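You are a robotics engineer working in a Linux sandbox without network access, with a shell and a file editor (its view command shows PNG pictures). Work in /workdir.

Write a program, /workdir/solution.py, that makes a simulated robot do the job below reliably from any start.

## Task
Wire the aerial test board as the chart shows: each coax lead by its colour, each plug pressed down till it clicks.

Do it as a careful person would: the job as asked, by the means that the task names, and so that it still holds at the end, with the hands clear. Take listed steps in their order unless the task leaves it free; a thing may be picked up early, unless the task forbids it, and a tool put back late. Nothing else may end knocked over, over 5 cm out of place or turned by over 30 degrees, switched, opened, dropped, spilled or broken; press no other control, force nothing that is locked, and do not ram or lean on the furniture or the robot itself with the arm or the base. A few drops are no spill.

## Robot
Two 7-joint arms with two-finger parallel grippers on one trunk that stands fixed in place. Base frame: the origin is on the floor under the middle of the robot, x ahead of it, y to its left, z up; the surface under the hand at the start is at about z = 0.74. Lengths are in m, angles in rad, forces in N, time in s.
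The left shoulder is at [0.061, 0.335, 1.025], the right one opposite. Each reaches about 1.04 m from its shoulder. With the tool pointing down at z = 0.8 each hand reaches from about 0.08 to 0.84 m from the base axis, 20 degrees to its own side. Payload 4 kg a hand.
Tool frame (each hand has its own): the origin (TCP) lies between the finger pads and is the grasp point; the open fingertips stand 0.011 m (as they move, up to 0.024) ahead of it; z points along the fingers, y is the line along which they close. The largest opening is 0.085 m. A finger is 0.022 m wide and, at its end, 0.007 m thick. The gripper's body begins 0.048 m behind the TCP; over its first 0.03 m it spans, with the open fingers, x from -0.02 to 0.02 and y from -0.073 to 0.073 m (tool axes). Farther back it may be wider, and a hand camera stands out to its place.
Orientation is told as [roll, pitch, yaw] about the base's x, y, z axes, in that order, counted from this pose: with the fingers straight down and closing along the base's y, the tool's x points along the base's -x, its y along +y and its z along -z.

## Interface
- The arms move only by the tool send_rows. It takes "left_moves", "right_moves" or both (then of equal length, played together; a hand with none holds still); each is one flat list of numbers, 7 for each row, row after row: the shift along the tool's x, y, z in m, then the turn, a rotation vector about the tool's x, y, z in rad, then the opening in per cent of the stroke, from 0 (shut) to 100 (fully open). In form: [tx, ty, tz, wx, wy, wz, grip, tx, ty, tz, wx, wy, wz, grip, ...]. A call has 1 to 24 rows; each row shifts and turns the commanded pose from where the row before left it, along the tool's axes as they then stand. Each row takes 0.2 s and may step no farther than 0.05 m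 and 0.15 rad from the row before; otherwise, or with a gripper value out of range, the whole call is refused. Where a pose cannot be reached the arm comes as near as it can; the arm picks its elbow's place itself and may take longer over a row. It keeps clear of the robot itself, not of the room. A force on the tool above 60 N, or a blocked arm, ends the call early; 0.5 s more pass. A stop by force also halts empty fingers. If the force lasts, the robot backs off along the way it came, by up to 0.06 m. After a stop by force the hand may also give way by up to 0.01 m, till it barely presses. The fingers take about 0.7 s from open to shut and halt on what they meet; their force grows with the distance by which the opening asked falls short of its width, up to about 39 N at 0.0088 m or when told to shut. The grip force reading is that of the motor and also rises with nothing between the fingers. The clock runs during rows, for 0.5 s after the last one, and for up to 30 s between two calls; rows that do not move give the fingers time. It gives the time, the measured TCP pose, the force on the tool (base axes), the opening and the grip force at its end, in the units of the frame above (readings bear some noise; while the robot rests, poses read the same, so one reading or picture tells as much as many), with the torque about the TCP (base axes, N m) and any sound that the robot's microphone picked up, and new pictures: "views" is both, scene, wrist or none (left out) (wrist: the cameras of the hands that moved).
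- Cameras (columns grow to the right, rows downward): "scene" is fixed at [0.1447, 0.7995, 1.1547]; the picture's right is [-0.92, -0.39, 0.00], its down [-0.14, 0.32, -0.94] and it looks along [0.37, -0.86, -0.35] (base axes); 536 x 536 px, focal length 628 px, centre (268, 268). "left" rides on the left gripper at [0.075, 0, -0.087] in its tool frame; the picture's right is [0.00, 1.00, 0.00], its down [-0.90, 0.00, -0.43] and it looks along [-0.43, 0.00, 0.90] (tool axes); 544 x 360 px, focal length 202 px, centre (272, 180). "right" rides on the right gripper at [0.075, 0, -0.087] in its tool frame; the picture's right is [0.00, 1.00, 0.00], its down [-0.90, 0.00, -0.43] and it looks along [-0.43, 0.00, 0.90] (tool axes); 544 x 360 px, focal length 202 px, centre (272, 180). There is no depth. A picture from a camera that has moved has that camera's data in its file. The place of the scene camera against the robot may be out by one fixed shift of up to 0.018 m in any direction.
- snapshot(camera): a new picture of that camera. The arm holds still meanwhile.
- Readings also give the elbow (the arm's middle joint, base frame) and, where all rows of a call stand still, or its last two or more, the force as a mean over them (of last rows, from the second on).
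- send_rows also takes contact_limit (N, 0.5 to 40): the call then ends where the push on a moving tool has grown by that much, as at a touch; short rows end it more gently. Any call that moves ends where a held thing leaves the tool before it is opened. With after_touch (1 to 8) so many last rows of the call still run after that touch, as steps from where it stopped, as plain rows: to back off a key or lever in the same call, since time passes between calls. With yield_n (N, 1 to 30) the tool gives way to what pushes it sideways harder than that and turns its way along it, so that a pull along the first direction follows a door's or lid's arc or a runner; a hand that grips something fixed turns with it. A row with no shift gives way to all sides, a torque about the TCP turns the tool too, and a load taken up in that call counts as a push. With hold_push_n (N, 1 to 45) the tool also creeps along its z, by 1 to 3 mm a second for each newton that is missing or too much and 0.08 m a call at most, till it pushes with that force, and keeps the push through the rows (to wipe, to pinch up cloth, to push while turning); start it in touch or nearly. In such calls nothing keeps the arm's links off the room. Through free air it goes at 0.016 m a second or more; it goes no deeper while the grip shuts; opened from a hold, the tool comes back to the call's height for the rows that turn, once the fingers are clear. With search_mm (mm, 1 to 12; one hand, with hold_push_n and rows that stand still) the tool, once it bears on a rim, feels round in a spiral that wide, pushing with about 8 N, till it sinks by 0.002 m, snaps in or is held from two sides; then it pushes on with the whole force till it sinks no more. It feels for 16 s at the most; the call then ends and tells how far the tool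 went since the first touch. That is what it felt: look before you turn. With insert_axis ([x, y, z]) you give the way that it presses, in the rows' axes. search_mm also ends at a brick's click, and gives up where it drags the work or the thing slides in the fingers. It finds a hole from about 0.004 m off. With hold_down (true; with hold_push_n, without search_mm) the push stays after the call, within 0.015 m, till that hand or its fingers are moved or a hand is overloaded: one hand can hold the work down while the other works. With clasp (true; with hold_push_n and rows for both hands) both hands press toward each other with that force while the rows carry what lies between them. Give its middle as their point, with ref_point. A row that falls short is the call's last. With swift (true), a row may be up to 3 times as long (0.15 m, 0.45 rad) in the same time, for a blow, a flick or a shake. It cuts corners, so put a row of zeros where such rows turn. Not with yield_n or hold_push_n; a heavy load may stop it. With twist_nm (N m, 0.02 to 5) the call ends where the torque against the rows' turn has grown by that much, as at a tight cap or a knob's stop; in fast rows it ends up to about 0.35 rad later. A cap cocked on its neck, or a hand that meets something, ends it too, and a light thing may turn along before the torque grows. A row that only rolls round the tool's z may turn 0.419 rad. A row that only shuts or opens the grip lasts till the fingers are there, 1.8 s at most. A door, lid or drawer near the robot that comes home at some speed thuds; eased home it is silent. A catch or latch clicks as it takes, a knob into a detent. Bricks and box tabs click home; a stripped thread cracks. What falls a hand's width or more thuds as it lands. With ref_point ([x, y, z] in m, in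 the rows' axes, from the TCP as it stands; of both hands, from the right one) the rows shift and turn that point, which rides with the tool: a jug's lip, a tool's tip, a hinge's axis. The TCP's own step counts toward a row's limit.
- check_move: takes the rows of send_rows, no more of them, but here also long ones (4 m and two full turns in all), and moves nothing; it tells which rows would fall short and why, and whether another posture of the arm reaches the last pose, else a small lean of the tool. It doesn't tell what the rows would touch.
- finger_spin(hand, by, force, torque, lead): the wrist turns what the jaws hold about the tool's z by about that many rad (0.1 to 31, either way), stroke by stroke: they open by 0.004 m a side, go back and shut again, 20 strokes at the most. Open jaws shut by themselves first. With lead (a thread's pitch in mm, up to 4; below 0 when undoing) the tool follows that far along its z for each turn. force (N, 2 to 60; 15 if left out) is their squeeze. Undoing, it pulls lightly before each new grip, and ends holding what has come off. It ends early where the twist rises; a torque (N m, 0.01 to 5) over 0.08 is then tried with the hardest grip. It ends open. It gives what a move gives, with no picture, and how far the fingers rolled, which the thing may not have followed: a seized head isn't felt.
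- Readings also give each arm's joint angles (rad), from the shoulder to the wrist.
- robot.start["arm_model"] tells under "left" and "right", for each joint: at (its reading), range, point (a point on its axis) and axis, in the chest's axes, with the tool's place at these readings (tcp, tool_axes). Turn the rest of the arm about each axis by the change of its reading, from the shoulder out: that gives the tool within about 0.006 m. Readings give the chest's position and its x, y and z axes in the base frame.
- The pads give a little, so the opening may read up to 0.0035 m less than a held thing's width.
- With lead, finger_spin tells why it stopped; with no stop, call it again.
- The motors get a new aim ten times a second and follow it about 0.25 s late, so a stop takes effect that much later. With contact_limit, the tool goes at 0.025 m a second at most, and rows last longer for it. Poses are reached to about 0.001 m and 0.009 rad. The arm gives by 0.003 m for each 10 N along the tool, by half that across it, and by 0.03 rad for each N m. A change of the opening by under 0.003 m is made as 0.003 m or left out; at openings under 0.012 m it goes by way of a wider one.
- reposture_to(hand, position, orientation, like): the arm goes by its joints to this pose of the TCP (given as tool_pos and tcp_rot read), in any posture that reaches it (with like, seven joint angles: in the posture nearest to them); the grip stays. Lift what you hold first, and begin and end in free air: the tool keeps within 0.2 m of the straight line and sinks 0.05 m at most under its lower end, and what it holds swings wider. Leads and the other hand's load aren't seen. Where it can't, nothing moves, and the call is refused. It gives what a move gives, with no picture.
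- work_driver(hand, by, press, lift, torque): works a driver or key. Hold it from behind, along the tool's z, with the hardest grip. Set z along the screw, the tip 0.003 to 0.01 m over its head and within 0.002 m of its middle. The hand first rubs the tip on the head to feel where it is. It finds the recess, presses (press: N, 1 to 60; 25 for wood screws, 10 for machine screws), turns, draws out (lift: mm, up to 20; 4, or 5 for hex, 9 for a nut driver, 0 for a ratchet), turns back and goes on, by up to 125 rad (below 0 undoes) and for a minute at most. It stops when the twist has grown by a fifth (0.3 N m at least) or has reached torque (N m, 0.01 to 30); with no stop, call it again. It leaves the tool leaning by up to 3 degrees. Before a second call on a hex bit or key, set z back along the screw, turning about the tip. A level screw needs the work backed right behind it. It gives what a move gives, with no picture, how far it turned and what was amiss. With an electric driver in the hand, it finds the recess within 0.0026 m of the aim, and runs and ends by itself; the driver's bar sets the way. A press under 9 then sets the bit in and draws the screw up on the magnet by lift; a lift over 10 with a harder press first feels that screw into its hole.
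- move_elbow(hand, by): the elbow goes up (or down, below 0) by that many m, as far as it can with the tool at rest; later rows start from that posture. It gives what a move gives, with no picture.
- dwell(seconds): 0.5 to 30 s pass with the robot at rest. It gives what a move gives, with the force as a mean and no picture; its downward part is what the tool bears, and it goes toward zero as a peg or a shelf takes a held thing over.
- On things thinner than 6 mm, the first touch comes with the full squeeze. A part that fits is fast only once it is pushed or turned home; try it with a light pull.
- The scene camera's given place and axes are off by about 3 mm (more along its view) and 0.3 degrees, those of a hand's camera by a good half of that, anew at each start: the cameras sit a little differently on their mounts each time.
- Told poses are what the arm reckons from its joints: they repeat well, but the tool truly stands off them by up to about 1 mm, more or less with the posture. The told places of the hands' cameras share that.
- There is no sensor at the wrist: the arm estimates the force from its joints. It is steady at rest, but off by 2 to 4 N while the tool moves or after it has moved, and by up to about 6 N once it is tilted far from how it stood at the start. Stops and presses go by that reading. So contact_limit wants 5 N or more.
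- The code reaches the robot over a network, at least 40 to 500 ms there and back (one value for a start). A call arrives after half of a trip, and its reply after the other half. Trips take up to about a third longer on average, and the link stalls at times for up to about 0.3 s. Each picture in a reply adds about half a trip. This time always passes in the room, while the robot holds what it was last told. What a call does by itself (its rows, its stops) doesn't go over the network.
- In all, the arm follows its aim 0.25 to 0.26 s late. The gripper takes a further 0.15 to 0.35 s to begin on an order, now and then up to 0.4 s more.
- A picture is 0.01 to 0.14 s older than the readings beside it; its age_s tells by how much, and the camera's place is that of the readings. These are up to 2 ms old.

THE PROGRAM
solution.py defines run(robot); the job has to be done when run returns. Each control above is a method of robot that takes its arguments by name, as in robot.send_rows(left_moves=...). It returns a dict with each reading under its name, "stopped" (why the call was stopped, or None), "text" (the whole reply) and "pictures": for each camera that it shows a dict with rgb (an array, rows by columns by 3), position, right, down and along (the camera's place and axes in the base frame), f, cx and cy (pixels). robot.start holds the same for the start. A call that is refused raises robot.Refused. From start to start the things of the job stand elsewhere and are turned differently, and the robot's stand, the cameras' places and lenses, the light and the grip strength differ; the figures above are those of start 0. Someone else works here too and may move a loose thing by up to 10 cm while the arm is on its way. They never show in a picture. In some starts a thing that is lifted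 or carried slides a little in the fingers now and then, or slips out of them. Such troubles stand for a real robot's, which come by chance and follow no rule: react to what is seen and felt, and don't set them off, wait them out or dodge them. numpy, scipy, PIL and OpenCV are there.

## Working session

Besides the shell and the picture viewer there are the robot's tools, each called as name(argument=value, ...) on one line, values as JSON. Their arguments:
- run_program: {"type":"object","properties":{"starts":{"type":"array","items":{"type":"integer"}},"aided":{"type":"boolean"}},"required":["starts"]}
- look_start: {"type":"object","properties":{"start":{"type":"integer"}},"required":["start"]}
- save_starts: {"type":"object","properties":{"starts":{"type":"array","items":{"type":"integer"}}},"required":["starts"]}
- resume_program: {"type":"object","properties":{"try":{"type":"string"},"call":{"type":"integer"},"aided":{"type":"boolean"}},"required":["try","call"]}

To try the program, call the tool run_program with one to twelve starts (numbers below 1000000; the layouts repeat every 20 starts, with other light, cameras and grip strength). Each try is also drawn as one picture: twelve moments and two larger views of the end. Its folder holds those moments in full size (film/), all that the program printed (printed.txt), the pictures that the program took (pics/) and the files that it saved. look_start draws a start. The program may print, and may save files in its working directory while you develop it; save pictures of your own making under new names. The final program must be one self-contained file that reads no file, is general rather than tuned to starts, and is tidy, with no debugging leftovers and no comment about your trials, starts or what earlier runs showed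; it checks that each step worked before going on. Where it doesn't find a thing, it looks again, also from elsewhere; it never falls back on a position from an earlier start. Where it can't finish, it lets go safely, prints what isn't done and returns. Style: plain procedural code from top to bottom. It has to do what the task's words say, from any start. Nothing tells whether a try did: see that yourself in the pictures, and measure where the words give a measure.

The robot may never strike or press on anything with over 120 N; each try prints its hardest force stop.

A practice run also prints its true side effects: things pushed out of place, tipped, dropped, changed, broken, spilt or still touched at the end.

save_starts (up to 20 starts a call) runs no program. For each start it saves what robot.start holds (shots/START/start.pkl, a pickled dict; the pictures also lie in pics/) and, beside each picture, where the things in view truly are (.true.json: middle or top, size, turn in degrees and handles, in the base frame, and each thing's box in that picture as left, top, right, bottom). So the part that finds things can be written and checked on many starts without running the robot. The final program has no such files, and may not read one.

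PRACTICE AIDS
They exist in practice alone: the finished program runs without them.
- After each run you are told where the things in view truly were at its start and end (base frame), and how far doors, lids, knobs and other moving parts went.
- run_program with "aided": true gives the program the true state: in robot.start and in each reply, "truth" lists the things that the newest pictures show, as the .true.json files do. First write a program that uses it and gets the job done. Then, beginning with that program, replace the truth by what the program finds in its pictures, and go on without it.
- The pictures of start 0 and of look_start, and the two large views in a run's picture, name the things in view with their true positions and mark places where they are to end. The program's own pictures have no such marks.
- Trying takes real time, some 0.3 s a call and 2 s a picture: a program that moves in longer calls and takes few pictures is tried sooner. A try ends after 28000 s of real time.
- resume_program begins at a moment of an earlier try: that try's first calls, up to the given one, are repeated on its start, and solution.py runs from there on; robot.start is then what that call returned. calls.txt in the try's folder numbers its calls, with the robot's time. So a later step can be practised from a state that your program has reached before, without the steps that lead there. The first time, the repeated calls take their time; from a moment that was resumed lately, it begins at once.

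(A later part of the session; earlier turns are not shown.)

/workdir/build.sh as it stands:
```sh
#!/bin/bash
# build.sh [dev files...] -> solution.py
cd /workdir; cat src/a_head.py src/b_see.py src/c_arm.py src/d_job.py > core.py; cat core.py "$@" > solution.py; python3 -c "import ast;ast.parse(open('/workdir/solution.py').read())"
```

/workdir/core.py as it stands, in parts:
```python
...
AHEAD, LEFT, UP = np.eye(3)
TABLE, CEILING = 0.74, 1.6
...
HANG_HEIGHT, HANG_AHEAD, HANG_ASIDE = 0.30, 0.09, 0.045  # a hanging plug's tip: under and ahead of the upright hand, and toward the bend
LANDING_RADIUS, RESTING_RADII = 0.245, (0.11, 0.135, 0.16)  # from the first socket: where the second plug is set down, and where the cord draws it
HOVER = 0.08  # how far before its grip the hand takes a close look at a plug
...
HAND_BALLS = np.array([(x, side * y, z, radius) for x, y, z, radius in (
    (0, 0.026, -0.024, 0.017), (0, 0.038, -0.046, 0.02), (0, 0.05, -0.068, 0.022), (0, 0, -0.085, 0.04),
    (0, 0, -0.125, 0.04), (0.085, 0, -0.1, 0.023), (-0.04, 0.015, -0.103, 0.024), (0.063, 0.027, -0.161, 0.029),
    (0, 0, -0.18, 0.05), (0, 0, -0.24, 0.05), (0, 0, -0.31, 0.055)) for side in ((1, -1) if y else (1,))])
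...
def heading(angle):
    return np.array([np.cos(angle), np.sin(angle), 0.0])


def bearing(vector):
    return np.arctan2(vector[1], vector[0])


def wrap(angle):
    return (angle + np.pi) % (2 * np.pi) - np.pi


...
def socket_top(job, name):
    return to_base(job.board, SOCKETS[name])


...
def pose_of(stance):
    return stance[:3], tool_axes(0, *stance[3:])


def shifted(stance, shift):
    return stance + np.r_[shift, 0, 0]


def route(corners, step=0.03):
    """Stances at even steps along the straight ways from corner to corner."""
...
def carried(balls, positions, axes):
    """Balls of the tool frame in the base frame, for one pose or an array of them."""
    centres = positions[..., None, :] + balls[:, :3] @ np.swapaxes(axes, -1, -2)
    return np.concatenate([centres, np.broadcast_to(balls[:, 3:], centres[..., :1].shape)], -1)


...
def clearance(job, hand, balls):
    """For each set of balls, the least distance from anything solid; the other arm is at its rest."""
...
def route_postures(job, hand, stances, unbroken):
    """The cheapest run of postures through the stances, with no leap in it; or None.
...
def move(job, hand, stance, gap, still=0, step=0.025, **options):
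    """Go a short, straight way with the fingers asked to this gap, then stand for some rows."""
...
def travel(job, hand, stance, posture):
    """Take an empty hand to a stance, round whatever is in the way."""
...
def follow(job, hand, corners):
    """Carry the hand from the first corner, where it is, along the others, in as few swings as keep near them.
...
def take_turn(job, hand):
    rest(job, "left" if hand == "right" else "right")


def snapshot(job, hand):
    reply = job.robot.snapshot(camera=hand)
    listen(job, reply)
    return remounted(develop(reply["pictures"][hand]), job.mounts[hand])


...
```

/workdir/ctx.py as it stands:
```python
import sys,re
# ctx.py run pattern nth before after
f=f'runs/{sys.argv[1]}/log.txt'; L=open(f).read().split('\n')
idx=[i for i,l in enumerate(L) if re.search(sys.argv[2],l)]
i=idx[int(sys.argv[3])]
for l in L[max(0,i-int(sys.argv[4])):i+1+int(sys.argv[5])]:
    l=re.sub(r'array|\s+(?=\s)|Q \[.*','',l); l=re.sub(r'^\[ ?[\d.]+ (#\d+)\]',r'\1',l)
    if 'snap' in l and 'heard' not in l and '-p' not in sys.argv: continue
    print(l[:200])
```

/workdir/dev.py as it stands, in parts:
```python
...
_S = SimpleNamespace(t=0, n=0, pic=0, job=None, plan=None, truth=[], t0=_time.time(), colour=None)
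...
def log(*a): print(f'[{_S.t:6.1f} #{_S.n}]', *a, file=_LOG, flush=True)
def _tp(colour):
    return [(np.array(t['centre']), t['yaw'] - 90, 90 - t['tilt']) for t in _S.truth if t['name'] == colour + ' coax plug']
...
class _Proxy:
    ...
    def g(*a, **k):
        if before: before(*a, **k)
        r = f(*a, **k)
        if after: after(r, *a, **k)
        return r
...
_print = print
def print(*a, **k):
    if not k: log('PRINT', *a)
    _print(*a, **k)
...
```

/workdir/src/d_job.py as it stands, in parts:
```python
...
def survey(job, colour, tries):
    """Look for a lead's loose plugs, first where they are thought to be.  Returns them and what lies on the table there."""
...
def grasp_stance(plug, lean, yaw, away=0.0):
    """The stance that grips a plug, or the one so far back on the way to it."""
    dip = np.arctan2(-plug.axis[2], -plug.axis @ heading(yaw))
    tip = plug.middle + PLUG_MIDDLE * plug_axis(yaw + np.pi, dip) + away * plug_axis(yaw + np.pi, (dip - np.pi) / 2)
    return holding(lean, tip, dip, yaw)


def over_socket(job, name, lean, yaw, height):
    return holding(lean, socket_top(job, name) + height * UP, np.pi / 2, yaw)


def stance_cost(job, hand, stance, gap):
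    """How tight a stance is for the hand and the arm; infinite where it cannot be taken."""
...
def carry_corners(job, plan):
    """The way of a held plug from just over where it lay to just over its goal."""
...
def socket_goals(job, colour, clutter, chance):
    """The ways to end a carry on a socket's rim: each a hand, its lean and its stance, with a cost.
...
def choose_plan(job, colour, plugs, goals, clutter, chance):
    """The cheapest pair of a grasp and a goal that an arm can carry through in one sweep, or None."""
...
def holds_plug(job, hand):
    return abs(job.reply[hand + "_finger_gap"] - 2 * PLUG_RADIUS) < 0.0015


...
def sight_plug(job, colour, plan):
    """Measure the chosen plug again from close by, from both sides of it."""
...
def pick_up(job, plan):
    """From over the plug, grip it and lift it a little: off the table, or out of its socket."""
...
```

```bash
cd /workdir; cat > x5.py <<'E'
def variant(job, plan, V):
    goal = plan.goal
    hanging = np.r_[plan.landing - HANG_AHEAD * heading(goal[4]) - HANG_ASIDE * heading(goal[4] + plan.bend) + HANG_HEIGHT * UP, 0, goal[4]]
    inward = heading(bearing(goal[:3] - plan.landing))
    top = [shifted(hanging, 0.07 * UP), shifted(hanging, -0.03 * UP)]
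    end = [shifted(goal, 0.015 * UP), shifted(goal, 0.002 * UP)]
    before = shifted(goal, 0.015 * UP - 0.03 * heading(goal[4]))
    if V == 0: return top + [np.r_[plan.landing + 0.11 * inward + 0.15 * UP, goal[3] / 2, goal[4]], shifted(goal, 0.05 * UP)] + end
    if V == 1: return top + [np.r_[plan.landing + 0.11 * inward + 0.11 * UP, goal[3] / 2, goal[4]], before] + end
    if V == 2: return top + [np.r_[plan.landing + 0.06 * inward - 0.04 * heading(goal[4]) + 0.10 * UP, 0, goal[4]], np.r_[before[:2], goal[2] + 0.03, 0, goal[4]], before] + end
    if V == 3: return top + [np.r_[plan.landing + 0.06 * inward - 0.04 * heading(goal[4]) + 0.10 * UP, goal[3], goal[4]], before] + end
def wire_board(job):
    dice = np.random.default_rng(int(job.board[0] * 1e6))
    colour = 'yellow' if SIDE > 0 else 'purple'; _S.colour = colour
    for colour in (('yellow', 'red', 'green') if SIDE > 0 else ('purple', 'blue')):
        plugs, clutter = survey(job, colour, 4)
        goals = [g for g in socket_goals(job, colour, clutter, lambda: 0) if g['lean'] > 0.6]
        plan = plugs and choose_plan(job, colour, plugs, goals, clutter, lambda: 0)
        if plan: break
    _S.colour = colour
    take_turn(job, plan.hand); travel(job, plan.hand, grasp_stance(plan.plug, plan.lean, plan.side, HOVER), plan.posture)
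    sight_plug(job, colour, plan); corners = carry_corners(job, plan); pick_up(job, plan); follow(job, plan.hand, corners[:3])
    here = corners[2]; side = np.sign(np.sin(plan.bend)); t0 = _time.time(); n = 0
    names = ['source OUT', 'source OUT', 'amplifier IN', 'amplifier IN', 'amplifier OUT'] if SIDE > 0 else ['splitter OUT 2', 'splitter OUT 1']
    for _ in range(400):
        if n >= 30 or not holds_plug(job, plan.hand): break
        name = names[dice.integers(len(names))]; V = dice.integers(4); nat = dice.choice([-30, 0, 30]); b = SIDE * dice.choice([75, 90, 105, 120])
        yaw = np.radians(b + nat) - plan.bend; yaw = here[4] + wrap(yaw - here[4])
        plan.goal = over_socket(job, name, plan.lean, yaw, 0); top = socket_top(job, name)
        plan.landing = np.r_[top[:2], TABLE] + LANDING_RADIUS * heading(np.radians(b))
        cs = [here] + variant(job, plan, V)
        if not np.isfinite(stance_cost(job, plan.hand, plan.goal, 0.015)) or clearance(job, plan.hand, np.array([carried(HAND_BALLS, *pose_of(s)) for s in route(cs)])).min() < 0.006: continue
        if route_postures(job, plan.hand, route(cs), True) is None: continue
        follow(job, plan.hand, cs[:-1]); move(job, plan.hand, cs[-1], 0); n += 1
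        job.robot.snapshot(camera='scene'); T = [t for t in _tp(colour) if np.linalg.norm(t[0] - top) > 0.04]
        if not T: job.robot.snapshot(camera=plan.hand); T = [t for t in _tp(colour) if np.linalg.norm(t[0] - top) > 0.04]
        if T:
            c, y, d = T[0]; log('LAND', name.replace(' ', '_'), V, int(side), nat, b, '%.3f %.0f %.0f %.0f %.3f' % (np.linalg.norm((c - top)[:2]), np.degrees(wrap(bearing(c - top) - np.radians(b))), np.degrees(wrap(np.radians(y - b))), d, c[2] - TABLE))
        else: log('LOST', name, V)
        move(job, plan.hand, shifted(cs[-1], 0.05 * UP), 0); follow(job, plan.hand, [shifted(cs[-1], 0.05 * UP), np.r_[(cs[-1][:2] + cs[1][:2]) / 2, TABLE + 0.27, 0, yaw], cs[1]]); here = cs[1]
    _print('landings', n); raise SystemExit
SIDE = 1
E
./build.sh dev.py x5.py
```

```text
(no output)
```

run_program(starts=[0,2,3,5,8], aided=true)

```text
start 0: the program ran to its end; ended at 913 s after 428 calls; force stops 0; side effects: rig red lead b is still touched; picture: runs/024_start0/film.png
truly, at the start (base frame, m): yellow coax lead middle [0.466, 0.191, 0.743]; yellow coax plug middle [0.365, 0.203, 0.747], turned -84.0 degrees; yellow coax plug middle [0.369, 0.16, 0.747], turned -84.0 degrees; green coax lead middle [0.573, 0.23, 0.743]; green coax plug middle [0.478, 0.194, 0.747], turned -57.0 degrees; green coax plug middle [0.502, 0.157, 0.747], turned -57.0 degrees; red coax lead middle [0.609, 0.338, 0.743]; red coax plug middle [0.527, 0.399, 0.747], turned -114.0 degrees; red coax plug middle [0.51, 0.358, 0.747], turned -114.0 degrees; blue coax lead middle [0.525, -0.473, 0.743]; blue coax plug middle [0.427, -0.446, 0.747], turned -93.0 degrees; blue coax plug middle [0.425, -0.49, 0.747], turned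 -93.0 degrees; purple coax lead middle [0.454, -0.272, 0.75]; purple coax plug middle [0.354, -0.245, 0.747], turned -65.0 degrees; purple coax plug middle [0.372, -0.285, 0.747], turned -65.0 degrees; wiring chart middle [0.78, -0.071, 0.873], turned -91.0 degrees
truly, at the end (base frame, m): yellow coax lead middle [0.468, 0.184, 0.743]; yellow coax plug middle [0.369, 0.196, 0.748], turned -85.0 degrees; yellow coax plug middle [0.37, 0.161, 0.748], turned -91.0 degrees; green coax lead middle [0.583, 0.165, 0.743]; green coax plug middle [0.484, 0.168, 0.748], turned -81.0 degrees; green coax plug middle [0.484, 0.149, 0.748], turned -89.0 degrees; red coax lead middle [0.575, 0.252, 0.984]; red coax plug middle [0.537, 0.27, 0.815], turned 179.0 degrees; red coax plug middle [0.548, 0.207, 1.087], turned -62.0 degrees; blue coax lead middle [0.525, -0.473, 0.743]; blue coax plug middle [0.427, -0.446, 0.747], turned -93.0 degrees; blue coax plug middle [0.425, -0.49, 0.747], turned -93.0 degrees; purple coax lead middle [0.454, -0.272, 0.75]; purple coax plug middle [0.354, -0.245, 0.747], turned -65.0 degrees; purple coax plug middle [0.372, -0.285, 0.747], turned -65.0 degrees
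landings 30

start 2: the program ran to its end; ended at 824 s after 399 calls; force stops 0; side effects: rig yellow lead a is still touched; picture: runs/024_start2/film.png
truly, at the start (base frame, m): yellow coax lead middle [0.408, 0.193, 0.743]; yellow coax plug middle [0.308, 0.212, 0.747], turned -88.0 degrees; yellow coax plug middle [0.309, 0.168, 0.747], turned -88.0 degrees; green coax lead middle [0.609, 0.228, 0.743]; green coax plug middle [0.523, 0.264, 0.747], turned -91.0 degrees; green coax plug middle [0.523, 0.22, 0.747], turned -91.0 degrees; red coax lead middle [0.453, 0.438, 0.743]; red coax plug middle [0.351, 0.444, 0.747], turned -80.0 degrees; red coax plug middle [0.359, 0.4, 0.747], turned -80.0 degrees; blue coax lead middle [0.511, -0.38, 0.743]; blue coax plug middle [0.409, -0.385, 0.747], turned -74.0 degrees; blue coax plug middle [0.421, -0.428, 0.747], turned -74.0 degrees; purple coax lead middle [0.445, -0.296, 0.743]; purple coax plug middle [0.355, -0.251, 0.747], turned -104.0 degrees; purple coax plug middle [0.344, -0.293, 0.747], turned -104.0 degrees; wiring chart middle [0.765, 0.059, 0.873], turned -84.0 degrees
truly, at the end (base frame, m): yellow coax lead middle [0.439, 0.34, 0.996]; yellow coax plug middle [0.391, 0.31, 1.087], turned -101.0 degrees; yellow coax plug middle [0.441, 0.351, 0.826], turned 63.0 degrees; green coax lead middle [0.6, 0.204, 0.743]; green coax plug middle [0.509, 0.198, 0.747], turned -68.0 degrees; green coax plug middle [0.521, 0.184, 0.747], turned -79.0 degrees; red coax lead middle [0.453, 0.438, 0.743]; red coax plug middle [0.351, 0.444, 0.747], turned -80.0 degrees; red coax plug middle [0.359, 0.4, 0.747], turned -80.0 degrees; blue coax lead middle [0.511, -0.38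, 0.743]; blue coax plug middle [0.409, -0.385, 0.747], turned -74.0 degrees; blue coax plug middle [0.421, -0.428, 0.747], turned -74.0 degrees; purple coax lead middle [0.445, -0.296, 0.743]; purple coax plug middle [0.355, -0.251, 0.747], turned -104.0 degrees; purple coax plug middle [0.344, -0.293, 0.747], turned -104.0 degrees
landings 30

start 3: the program ran to its end; ended at 791 s after 390 calls; force stops 0; side effects: rig red lead b is still touched; picture: runs/024_start3/film.png
truly, at the start (base frame, m): yellow coax lead middle [0.445, 0.36, 0.743]; yellow coax plug middle [0.343, 0.365, 0.747], turned -81.0 degrees; yellow coax plug middle [0.351, 0.322, 0.747], turned -81.0 degrees; green coax lead middle [0.539, 0.278, 0.743]; green coax plug middle [0.44, 0.256, 0.747], turned -65.0 degrees; green coax plug middle [0.459, 0.216, 0.747], turned -65.0 degrees; red coax lead middle [0.623, 0.415, 0.743]; red coax plug middle [0.525, 0.444, 0.747], turned -94.0 degrees; red coax plug middle [0.523, 0.4, 0.747], turned -94.0 degrees; blue coax lead middle [0.397, -0.303, 0.743]; blue coax plug middle [0.313, -0.241, 0.747], turned -106.0 degrees; purple coax lead middle [0.58, -0.328, 0.743]; purple coax plug middle [0.493, -0.274, 0.747], turned -109.0 degrees; purple coax plug middle [0.479, -0.316, 0.747], turned -109.0 degrees; wiring chart middle [0.784, 0.045, 0.873], turned -86.0 degrees
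truly, at the end (base frame, m): yellow coax lead middle [0.464, 0.345, 0.743]; yellow coax plug middle [0.343, 0.365, 0.748], turned -85.0 degrees; yellow coax plug middle [0.427, 0.23, 0.748], turned -34.0 degrees; green coax lead middle [0.545, 0.267, 0.743]; green coax plug middle [0.453, 0.23, 0.747], turned -58.0 degrees; green coax plug middle [0.46, 0.214, 0.747], turned -68.0 degrees; red coax lead middle [0.459, 0.289, 0.96]; red coax plug middle [0.434, 0.311, 0.788], turned 138.0 degrees; red coax plug middle [0.414, 0.265, 1.087], turned -74.0 degrees; blue coax lead middle [0.397, -0.303, 0.743]; blue coax plug middle [0.313, -0.241, 0.747], turned -106.0 degrees; blue coax plug middle [0.302, -0.283, 0.747], turned -106.0 degrees; purple coax lead middle [0.58, -0.328, 0.743]; purple coax plug middle [0.493, -0.274, 0.747], turned -109.0 degrees; purple coax plug middle [0.479, -0.316, 0.747], turned -109.0 degrees
landings 30

start 5: the program ran to its end; ended at 508 s after 268 calls; force stops 0; side effects: rig red lead b is still touched; picture: runs/024_start5/film.png
truly, at the start (base frame, m): yellow coax lead middle [0.45, 0.307, 0.743]; yellow coax plug middle [0.35, 0.324, 0.747], turned -87.0 degrees; yellow coax plug middle [0.352, 0.28, 0.747], turned -87.0 degrees; green coax lead middle [0.435, 0.225, 0.743]; green coax plug middle [0.335, 0.235, 0.747], turned -87.0 degrees; green coax plug middle [0.337, 0.191, 0.747], turned -87.0 degrees; red coax lead middle [0.487, 0.403, 0.743]; red coax plug middle [0.386, 0.419, 0.747], turned -86.0 degrees; red coax plug middle [0.389, 0.375, 0.747], turned -86.0 degrees; blue coax lead middle [0.457, -0.303, 0.743]; blue coax plug middle [0.356, -0.287, 0.747], turned -60.0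 degrees; blue coax plug middle [0.377, -0.325, 0.747], turned -60.0 degrees; purple coax lead middle [0.6, -0.241, 0.743]; purple coax plug middle [0.498, -0.241, 0.747], turned -77.0 degrees; purple coax plug middle [0.508, -0.284, 0.747], turned -77.0 degrees; wiring chart middle [0.803, -0.07, 0.873], turned -90.0 degrees
truly, at the end (base frame, m): yellow coax lead middle [0.458, 0.292, 0.743]; yellow coax plug middle [0.359, 0.313, 0.748], turned -90.0 degrees; yellow coax plug middle [0.36, 0.277, 0.747], turned -95.0 degrees; green coax lead middle [0.435, 0.225, 0.743]; green coax plug middle [0.335, 0.235, 0.748], turned -87.0 degrees; green coax plug middle [0.338, 0.191, 0.748], turned -87.0 degrees; red coax lead middle [0.332, 0.266, 0.951]; red coax plug middle [0.308, 0.279, 0.777], turned 140.0 degrees; red coax plug middle [0.294, 0.247, 1.084], turned -60.0 degrees; blue coax lead middle [0.457, -0.303, 0.743]; blue coax plug middle [0.356, -0.287, 0.747], turned -60.0 degrees; blue coax plug middle [0.377, -0.325, 0.747], turned -60.0 degrees; purple coax lead middle [0.6, -0.241, 0.743]; purple coax plug middle [0.498, -0.241, 0.747], turned -77.0 degrees; purple coax plug middle [0.508, -0.284, 0.747], turned -77.0 degrees
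landings 20

start 8: the program ran to its end; ended at 713 s after 374 calls; force stops 0; side effects: rig yellow lead b is still touched; picture: runs/024_start8/film.png
truly, at the start (base frame, m): yellow coax lead middle [0.467, 0.393, 0.743]; yellow coax plug middle [0.366, 0.386, 0.747], turned -74.0 degrees; yellow coax plug middle [0.378, 0.344, 0.747], turned -74.0 degrees; green coax lead middle [0.348, 0.231, 0.743]; green coax plug middle [0.246, 0.237, 0.747], turned -80.0 degrees; green coax plug middle [0.253, 0.194, 0.747], turned -80.0 degrees; red coax lead middle [0.518, 0.466, 0.743]; red coax plug middle [0.423, 0.503, 0.747], turned -98.0 degrees; red coax plug middle [0.416, 0.459, 0.747], turned -98.0 degrees; blue coax lead middle [0.351, -0.277, 0.743]; blue coax plug middle [0.254, -0.247, 0.747], turned -95.0 degrees; blue coax plug middle [0.25, -0.291, 0.747], turned -95.0 degrees; purple coax lead middle [0.444, -0.289, 0.744]; purple coax plug middle [0.355, -0.241, 0.747], turned -104.0 degrees; purple coax plug middle [0.342, -0.285, 0.748], turned -106.0 degrees; wiring chart middle [0.743, 0.142, 0.873], turned -92.0 degrees
truly, at the end (base frame, m): yellow coax lead middle [0.438, 0.33, 0.97]; yellow coax plug middle [0.396, 0.346, 0.806], turned 161.0 degrees; yellow coax plug middle [0.406, 0.288, 1.088], turned -43.0 degrees; green coax lead middle [0.349, 0.226, 0.743]; green coax plug middle [0.248, 0.235, 0.748], turned -83.0 degrees; green coax plug middle [0.253, 0.194, 0.748], turned -81.0 degrees; red coax lead middle [0.518, 0.466, 0.743]; red coax plug middle [0.423, 0.503, 0.747], turned -98.0 degrees; red coax plug middle [0.416, 0.459, 0.747], turned -98.0 degrees; blue coax lead middle [0.351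, -0.277, 0.743]; blue coax plug middle [0.254, -0.247, 0.747], turned -95.0 degrees; blue coax plug middle [0.25, -0.291, 0.747], turned -95.0 degrees; purple coax lead middle [0.444, -0.289, 0.744]; purple coax plug middle [0.355, -0.241, 0.747], turned -104.0 degrees; purple coax plug middle [0.342, -0.285, 0.748], turned -106.0 degrees
landings 30
```

```bash
cd /workdir; cat > t_land.py <<'E'
import glob,re,sys,numpy as np,collections
R=[]
for f in sorted(glob.glob(f'runs/{sys.argv[1]}*/log.txt')):
    for l in open(f):
        if ' LAND ' in l:
            w=l.split(' LAND ')[1].split();R.append((f.split('/')[1][-2:],w[0],*map(float,w[1:])))
    print(f,sum('LOST' in l for l in open(f)),end='; ')
print()
K=['st','name','V','side','nat','b','r','db','t','d','z']
def show(*keys):
    G=collections.defaultdict(list)
    for x in R: G[tuple(x[K.index(k)] for k in keys)].append(x[6:])
    for k in sorted(G):
        a=np.array(G[k]);print(keys,k,len(a),'r %.3f±%.3f min %.3f db %.0f±%.0f t %.0f±%.0f d %.0f±%.0f'%(a[:,0].mean(),a[:,0].std(),a[:,0].min(),a[:,1].mean(),a[:,1].std(),a[:,2].mean(),a[:,2].std(),a[:,3].mean(),a[:,3].std()))
for k in sys.argv[2:]: show(*k.split(','))
E
python3 t_land.py 024 st,side name V nat b V,nat
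```

```text
runs/024_start0/log.txt 0; runs/024_start2/log.txt 0; runs/024_start3/log.txt 0; runs/024_start5/log.txt 0; runs/024_start8/log.txt 0; 
('st', 'side') ('t0', 1.0) 30 r 0.189±0.032 min 0.083 db 14±17 t 36±30 d 13±15
('st', 'side') ('t2', 1.0) 30 r 0.116±0.044 min 0.045 db 10±33 t 23±128 d 12±11
('st', 'side') ('t3', 1.0) 30 r 0.203±0.027 min 0.105 db 18±15 t 42±17 d 22±22
('st', 'side') ('t5', 1.0) 20 r 0.179±0.041 min 0.108 db 8±15 t 33±13 d 14±12
('st', 'side') ('t8', 1.0) 30 r 0.149±0.028 min 0.095 db 5±15 t 39±12 d 12±9
('name',) ('amplifier_IN',) 30 r 0.157±0.063 min 0.045 db 21±32 t 62±56 d 25±23
('name',) ('amplifier_OUT',) 21 r 0.189±0.047 min 0.094 db 12±19 t 16±68 d 19±15
('name',) ('source_OUT',) 89 r 0.164±0.038 min 0.073 db 7±15 t 30±60 d 10±9
('V',) (0.0,) 48 r 0.164±0.042 min 0.045 db 5±15 t 36±67 d 15±12
('V',) (1.0,) 38 r 0.166±0.052 min 0.046 db 7±25 t 38±56 d 12±15
('V',) (2.0,) 41 r 0.168±0.050 min 0.073 db 24±19 t 28±70 d 17±19
('V',) (3.0,) 13 r 0.169±0.039 min 0.083 db 6±17 t 40±27 d 13±9
('nat',) (-30.0,) 27 r 0.154±0.048 min 0.073 db 5±21 t 29±74 d 12±13
('nat',) (0.0,) 32 r 0.183±0.038 min 0.095 db 12±18 t 16±64 d 14±14
('nat',) (30.0,) 81 r 0.164±0.048 min 0.045 db 13±22 t 44±55 d 16±16
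('b',) (75.0,) 21 r 0.157±0.036 min 0.081 db 6±17 t 6±86 d 10±8
('b',) (90.0,) 39 r 0.158±0.037 min 0.083 db 12±20 t 38±56 d 10±9
('b',) (105.0,) 29 r 0.163±0.052 min 0.054 db 13±19 t 49±65 d 10±11
('b',) (120.0,) 51 r 0.178±0.052 min 0.045 db 12±24 t 36±49 d 22±20
('V', 'nat') (0.0, -30.0) 7 r 0.146±0.037 min 0.096 db -4±19 t 52±60 d 12±9
('V', 'nat') (0.0, 0.0) 14 r 0.189±0.025 min 0.147 db 6±12 t 25±64 d 13±12
('V', 'nat') (0.0, 30.0) 27 r 0.156±0.045 min 0.045 db 6±15 t 38±68 d 16±13
('V', 'nat') (1.0, -30.0) 10 r 0.146±0.037 min 0.090 db 5±13 t 34±76 d 5±4
('V', 'nat') (1.0, 0.0) 8 r 0.184±0.045 min 0.101 db 6±13 t 33±7 d 12±12
('V', 'nat') (1.0, 30.0) 20 r 0.170±0.057 min 0.046 db 8±32 t 43±54 d 16±19
('V', 'nat') (2.0, -30.0) 9 r 0.176±0.055 min 0.073 db 16±23 t 7±77 d 17±17
('V', 'nat') (2.0, 0.0) 10 r 0.174±0.046 min 0.095 db 24±21 t -12±79 d 16±19
('V', 'nat') (2.0, 30.0) 22 r 0.162±0.049 min 0.076 db 27±15 t 55±48 d 17±20
('V', 'nat') (3.0, -30.0) 1 r 0.083±0.000 min 0.083 db -37±0 t 9±0 d 27±0
('V', 'nat') (3.0, 30.0) 12 r 0.176±0.032 min 0.127 db 10±11 t 43±27 d 12±8
```

```bash
cd /workdir; for s in 2 8; do grep LAND runs/024_start$s/log.txt | awk '{print $(NF-9),$(NF-8),$(NF-6),$(NF-5),"|",$(NF-4),$(NF-3),$(NF-2),$(NF-1)}' | sed 's/amplifier_/A/;s/source_OUT/SO/' | sort -k1,1 -k3,3n -k2,2n | paste - - - | column -t; echo; done; python3 - <<'E'
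import json,glob,numpy as np,collections
L=collections.defaultdict(list)
for i in list(range(20))+list(range(101,121)):
    th={t['name']+str(t['centre']):t for c in('left','right','scene') for t in json.load(open(f'/workdir/shots/{i}/pics/000_{c}.true.json'))['things']}.values()
    for c in 'red yellow green blue purple'.split():
        P=[t for t in th if t['name']==c+' coax plug'];C=[t for t in th if t['name']==c+' coax lead']
        if len(P)==2 and C: L[c].append(np.linalg.norm((np.mean([p['centre'] for p in P],0)-C[0]['centre'])[:2]))
for c in L: print(c,np.round(np.percentile(L[c],[5,25,50,75,95]),3))
print(C)
E
```

```text
red [0.099 0.1   0.1   0.1   0.1  ]
yellow [0.097 0.099 0.099 0.1   0.1  ]
green [0.089 0.099 0.099 0.1   0.1  ]
blue [0.092 0.099 0.099 0.1   0.1  ]
purple [0.097 0.099 0.099 0.099 0.1  ]
[{'name': 'purple coax lead', 'centre': [0.454, -0.271, 0.75], 'corners': [[0.393, -0.275, 0.747], [0.504, -0.304, 0.745], [0.514, -0.272, 0.754], [0.375, -0.235, 0.747]], 'top_z': 0.757, 'box': [347, 255, 368, 318]}]bash: column: command not found
bash: column: command not found
```

```bash
cd /workdir; for s in 2 8; do grep LAND runs/024_start$s/log.txt | awk '{print $(NF-9),"V"$(NF-8),"n"$(NF-6),"b"$(NF-5)":",$(NF-4),$(NF-3),$(NF-2),$(NF-1)}' | sed 's/amplifier_/A/;s/source_OUT/SO/' | sort -k1,1 -k3,3 -k2,2 | paste -d'|' - - - ; echo; done; grep -E "INHAND|PLAN|OTHER" runs/024_start2/log.txt | head -5 | cut -c1-200
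```

```text
AIN V2 n0 b105: 0.145 65 -101 0|AIN V0 n30 b120: 0.045 -20 112 22|AIN V0 n30 b75: 0.081 -18 120 18
AIN V1 n30 b105: 0.054 -9 124 19|AIN V1 n30 b105: 0.078 21 102 11|AIN V1 n30 b120: 0.046 -20 112 25
AIN V1 n30 b120: 0.142 -102 -121 0|AIN V1 n30 b90: 0.087 27 81 5|AIN V2 n30 b105: 0.096 53 85 1
AIN V2 n30 b120: 0.076 23 85 7|AIN V2 n30 b90: 0.086 60 101 3|AOUT V2 n-30 b120: 0.225 38 -113 48
AOUT V2 n0 b120: 0.127 36 -120 3|AOUT V0 n30 b90: 0.094 -16 132 30|AOUT V0 n30 b90: 0.095 -1 155 18
AOUT V1 n30 b90: 0.206 -36 -59 0|AOUT V2 n30 b75: 0.117 41 -116 4|SO V0 n-30 b105: 0.098 27 153 8
SO V0 n-30 b105: 0.124 -16 139 20|SO V1 n-30 b105: 0.125 35 -141 3|SO V1 n-30 b120: 0.090 11 152 9
SO V1 n-30 b120: 0.091 12 148 9|SO V2 n-30 b105: 0.073 6 154 16|SO V2 n-30 b90: 0.134 57 -119 3
SO V0 n0 b105: 0.163 -5 176 14|SO V0 n0 b75: 0.147 3 -155 1|SO V2 n0 b75: 0.168 14 -169 8
SO V0 n30 b75: 0.173 -1 -168 7|SO V0 n30 b90: 0.148 -1 -178 23|SO V3 n30 b90: 0.134 4 120 17

AIN V2 n30 b90: 0.146 27 64 5|AIN V2 n30 b90: 0.150 28 62 7|AOUT V2 n30 b90: 0.140 13 45 23
AOUT V3 n30 b120: 0.186 13 42 8|SO V0 n-30 b120: 0.096 -41 1 23|SO V0 n0 b120: 0.155 -10 31 0
SO V1 n0 b105: 0.142 1 30 18|SO V1 n0 b120: 0.101 -24 23 23|SO V2 n0 b105: 0.095 -15 32 19
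SO V2 n0 b120: 0.142 3 38 4|SO V2 n0 b120: 0.167 14 38 2|SO V0 n30 b105: 0.182 9 45 0
SO V0 n30 b105: 0.183 8 44 0|SO V0 n30 b120: 0.118 1 40 18|SO V0 n30 b120: 0.159 3 34 17
SO V0 n30 b120: 0.161 6 49 0|SO V0 n30 b75: 0.124 -5 40 19|SO V0 n30 b90: 0.130 -1 38 18
SO V0 n30 b90: 0.136 -12 26 23|SO V0 n30 b90: 0.140 -0 33 18|SO V0 n30 b90: 0.146 5 47 6
SO V1 n30 b120: 0.174 14 41 6|SO V1 n30 b90: 0.167 13 38 18|SO V1 n30 b90: 0.177 14 48 0
SO V2 n30 b105: 0.164 20 51 8|SO V2 n30 b120: 0.188 21 42 0|SO V2 n30 b120: 0.196 23 33 5
SO V2 n30 b90: 0.101 7 54 22|SO V3 n30 b120: 0.140 -9 24 26|SO V3 n30 b120: 0.176 19 32 17

[  80.0 #35] PLAN left source OUT tilt 0 cost 1.6 lean 45 gyaw 2 yaw 45 gap 0.032 land [0.3857 0.2769] plug [0.3083 0.2121 0.7475] sense 0 bend 90 top [0.5497 0.0948]
```

```bash
cd /workdir; python3 ctx.py 023_start8 'ROCK_' 0 9 12 | cut -c1-110; python3 ctx.py 023_start8 'REPRESS' 0 0 30 | grep -E "HEIGHT|send" | cut -c1-110 | head -12; for n in 0 1; do python3 ctx.py 023_start2 'REFUSED' $n 3 0 | cut -c1-150; done; grep -B3 -m2 REFUSED runs/023_start2/log.txt | grep -o "Q \[.*"
```

```text
#152 send l [0.4908, 0.0228, 0.8409] [ -0. -45. -60.] F [1.1, 0.8, 1.3] gap 0.0148 G 45.0 
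#153 send l [0.49, 0.0232, 0.8357] [ 0. -45. -60.] F [1.0, 0.9, 1.7] gap 0.0148 G 45.3 stopped in row 9 (left 
#153 FEEL_ {'hold_push_n': 9, 'search_mm': 3}
#154 send l [0.4927, 0.0208, 0.8304] [ -1. -46. -60.] F [0.4, -1.2, 0.7] gap 0.0148 G 44.3 the left tool went 
#155 send l [0.4925, 0.0205, 0.8299] [ 0. -46. -60.] F [0.4, 0.1, 0.4] gap 0.0148 G 45.1 stopped in row 12 (le
#156 shift blue [0.4998 0.0067 0.817 ] [0. 0.8437]
#156 HEIGHT 0.004999999999999988 true [([ 0.0022, -0.0027, 0.005 ])]
#157 send l [0.4925, 0.0204, 0.8301] [ -0. -46. -60.] F [1.7, 1.8, 0.3] gap 0.0237 G 0.2 
#157 ROCK_ meter A
#158 repo l [0.4953, 0.0144, 0.8608] [ -0. -45. -60.] F [1.8, 0.1, 1.5] gap 0.0237 G 0.0 
#159 send l [0.4952, 0.0146, 0.8608] [ -0. -45. -60.] F [1.4, 0.5, 1.9] gap 0.0048 G 41.9 
#160 send l [0.4965, 0.0122, 0.8595] [ 1. -47. -61.] F [1.4, -1.0, 22.2] gap 0.0044 G 41.7 
#161 send l [0.4961, 0.0125, 0.859] [ 1. -47. -61.] F [2.8, -2.1, 23.5] gap 0.0044 G 41.2 
#162 send l [0.4946, 0.0153, 0.8586] [ 1. -47. -61.] F [1.5, 0.0, 25.7] gap 0.0048 G 41.3 
#163 send l [0.4939, 0.0177, 0.8576] [ 1. -46. -60.] F [1.1, -0.1, 21.3] gap 0.0044 G 41.8 
#164 send l [0.4946, 0.0168, 0.8571] [ 1. -47. -61.] F [0.9, 0.7, 25.6] gap 0.0044 G 41.3 
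#165 send l [0.4953, 0.0161, 0.8569] [ 1. -46. -60.] F [0.1, 2.8, 24.1] gap 0.0044 G 41.6 
#166 send l [0.4958, 0.0151, 0.857] [ 1. -46. -60.] F [-1.9, 5.9, 24.2] gap 0.0044 G 41.2 
#167 send l [0.4959, 0.0146, 0.8568] [ 1. -46. -60.] F [-2.0, 7.1, 24.2] gap 0.0044 G 41.5 
#168 send l [0.4966, 0.0138, 0.8565] [ 1. -46. -60.] F [-3.8, 9.3, 24.5] gap 0.0044 G 41.5 
#169 send l [0.4971, 0.013, 0.8565] [ 0. -46. -60.] F [-5.2, 10.7, 23.6] gap 0.0044 G 41.3 
#193 send r [0.4579, 0.0483, 0.9101] [ 0. -45. -45.] F [-0.5, 0.5, 1.5] gap 0.0324 G 0.0 
#194 send r [0.4932, 0.0127, 0.8605] [ 0. -45. -45.] F [0.2, 0.4, 2.6] gap 0.0324 G 0.1 
#195 HEIGHT 0.005499999999999988 true [([ 0.0012, -0.0017, 0.005 ])]
#197 send r [0.4933, 0.0132, 0.8615] [ 0. -45. -45.] F [-0.1, 1.1, 3.7] gap 0.0036 G 40.9 
#198 send r [0.4958, 0.0144, 0.8597] [ 1. -46. -46.] F [-1.3, 1.3, 22.3] gap 0.0044 G 41.4 
#199 send r [0.4961, 0.0151, 0.859] [ 1. -46. -46.] F [0.5, 0.6, 23.3] gap 0.0044 G 40.8 
#200 send r [0.4942, 0.0182, 0.8587] [ 2. -46. -46.] F [0.4, 1.5, 22.6] gap 0.0044 G 41.5 
#201 send r [0.4902, 0.0188, 0.854] [ 1. -46. -46.] F [-2.3, 1.5, 19.2] gap 0.0044 G 41.8 heard: snap 
#202 send r [0.4897, 0.0183, 0.8556] [ 1. -46. -46.] F [-0.7, 2.3, 1.4] gap 0.032 G 0.0 
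#203 send r [0.4671, 0.0407, 0.8756] [ -1. -45. -45.] F [0.5, 1.7, -0.7] gap 0.032 G 0.0 
#204 send r [0.4483, 0.0613, 0.9641] [ -1. -45. -45.] F [0.1, 0.1, -0.7] gap 0.032 G 0.0 
#205 send r [0.4486, 0.0611, 0.9638] [ -1. -45. -45.] F [-0.1, 0.1, -0.5] gap 0.0852 G 0.1 
#102 FOUND blue [ 0.4228 -0.4277 0.7475] yaw -165 dip -0 score 0.89 ERR [1.8 0.3 0.5] dyaw -1 truedip 0
#102 PLAN right splitter OUT 1 tilt 0 cost 4.7 lean 38 gyaw 15 yaw -45 gap 0.032 land [ 0.3443 -0.3719] plug [ 0.4108 -0.3856 0.7475] sense 0 bend -90
#103 repo r [0.6247, -0.1804, 0.9283] [ 50. -12. -14.] F [1.0, -2.8, 0.9] gap 0.0853 G 0.0 
#103 REFUSED reposture_to it found no way there; nothing moved
#355 FOUND green [0.3723 0.1533 0.7608] yaw 69 dip 47 score 0.84 ERR [-0.7 0.3 0.8] dyaw -14 truedip 47
#355 PLAN left earth block OUT tilt 0 cost 5.4 lean 38 gyaw -111 yaw 0 gap 0.032 land None plug [0.3723 0.1533 0.7608] sense 1 bend -90 top [ 0.4198 -
#356 repo l [0.5051, 0.2393, 1.1674] [-21. -55. -20.] F [-0.6, -0.6, 0.4] gap 0.0853 G 0.1 
#356 REFUSED reposture_to it found no way there; nothing moved
Q [ 0.33  0.77  0.76  1.76  1.62 -1.35  0.97]
Q [ 0.52 -0.09  0.82  2.   -1.07  0.95 -1.74]
```

```bash
cd /workdir; python3 ctx.py 023_start1 'SEAT yellow' 0 0 75 -p | grep -E "FOUND|snap" | cut -c1-150 | head -14; python3 ctx.py 023_start1 'pop' 0 6 1 | cut -c1-140; python3 ctx.py 023_start6 'left the tool' 0 7 3 | cut -c1-140;  python3 ctx.py 023_start8 'left the tool' 0 4 0 | cut -c1-200
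```

```text
#161 snap right pic 32 []
#163 snap right pic 33 []
#163 FOUND none yellow [(([0.354, 0.335, 0.747]), -179.0, 0), (([0.355, 0.292, 0.747]), -179.0, 0)]
#166 snap right pic 34 []
#169 snap right pic 35 []
#169 FOUND none yellow [(([0.354, 0.335, 0.747]), -179.0, 0), (([0.355, 0.292, 0.747]), -179.0, 0)]
#172 snap right pic 36 []
#174 snap right pic 37 []
#174 FOUND none yellow [(([0.354, 0.335, 0.747]), -179.0, 0), (([0.355, 0.292, 0.747]), -179.0, 0)]
#178 snap left pic 38 []
#180 snap left pic 39 []
#180 FOUND none yellow [(([0.354, 0.335, 0.747]), -179.0, 0), (([0.355, 0.292, 0.747]), -179.0, 0)]
#183 snap left pic 40 []
#185 snap left pic 41 []
#268 send l [0.5391, 0.091, 0.8541] [ -1. -46. 16.] F [-7.7, -2.3, 23.7] gap 0.0046 G 40.2 
#269 send l [0.5388, 0.0906, 0.8539] [ -1. -46. 16.] F [-4.6, -1.3, 24.9] gap 0.0046 G 40.6 
#270 send l [0.538, 0.0908, 0.8538] [ -1. -46. 16.] F [-1.6, -1.7, 23.9] gap 0.0046 G 39.8 
#271 send l [0.5376, 0.0909, 0.8538] [ -1. -47. 16.] F [0.9, -1.8, 23.7] gap 0.0046 G 41.0 
#272 send l [0.5364, 0.0902, 0.8525] [ -1. -46. 16.] F [1.7, -1.2, 22.4] gap 0.0046 G 40.1 heard: snap 
#272 PRESSED off [ 4.9 0.4 26.4] 
#273 send l [0.5383, 0.0863, 0.8665] [ -2. -46. 17.] F [2.5, -0.6, -1.3] gap 0.0318 G 0.0 heard: pop 
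#274 send l [0.5033, 0.0838, 0.8701] [ 0. -45. 15.] F [3.2, -1.5, -1.3] gap 0.0318 G 0.1 
#134 send r [0.3639, -0.1646, 0.7948] [ 0. 14. 34.] F [0.8, -0.4, 0.2] gap 0.0321 G 0.0 
#135 send r [0.3671, -0.1616, 0.7761] [ 0. 14. 34.] F [0.2, 0.0, -0.4] gap 0.0321 G 0.1 
#136 send r [0.367, -0.1616, 0.7761] [ 0. 14. 34.] F [-0.1, 0.1, -0.6] gap 0.0148 G 42.0 
#137 send r [0.3672, -0.1619, 0.8168] [ 0. 14. 34.] F [0.8, 0.0, -0.7] gap 0.0148 G 41.6 
#138 OTHER [ 0.37 -0.039 0.794] rel [ 0.0716 0.0999 -0.0228] yaw -205.0 dip 88
#138 INHAND off [-0.3 -0.2 -0.3] dip 26 want 24
#139 repo r [0.3507, -0.13, 0.878] [-0. 4. 29.] F [0.6, 0.9, -2.1] gap 0.0 G 32.6 stopped (right hand): the held thing left the tool; the co
#140 send r [0.3521, -0.1311, 0.8772] [-0. 4. 29.] F [0.7, 0.6, -2.7] gap 0.0321 G 0.0 
#141 send r [0.3542, -0.1296, 0.9216] [-0. 4. 29.] F [-1.6, -1.2, -2.3] gap 0.0321 G 0.0 
#142 send r [0.3563, -0.1279, 1.0219] [-0. 4. 29.] F [1.0, 0.1, -0.9] gap 0.0321 G 0.1 
#425 send l [0.4179, 0.2113, 0.861] [ 0. -45. -135.] F [1.6, 1.9, 0.8] gap 0.0324 G 0.0 
#426 send l [0.3928, 0.1864, 0.8257] [ 0. -45. -135.] F [0.5, 0.3, -0.3] gap 0.0324 G 0.1 
#427 send l [0.3829, 0.176, 0.812] [ 0. -45. -135.] F [0.1, 0.4, 0.4] gap 0.0324 G 0.0 
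#428 send l [0.383, 0.1762, 0.8123] [ 0. -45. -135.] F [0.3, 0.5, 1.1] gap 0.0148 G 44.6 
#429 send l [0.3833, 0.176, 0.8438] [ 0. -45. -135.] F [0.4, 0.9, 1.4] gap 0.0 G 36.7 heard: pop | stopped in row 5 (left hand): the held thing left the tool; the commanded pose is now the measured on
```

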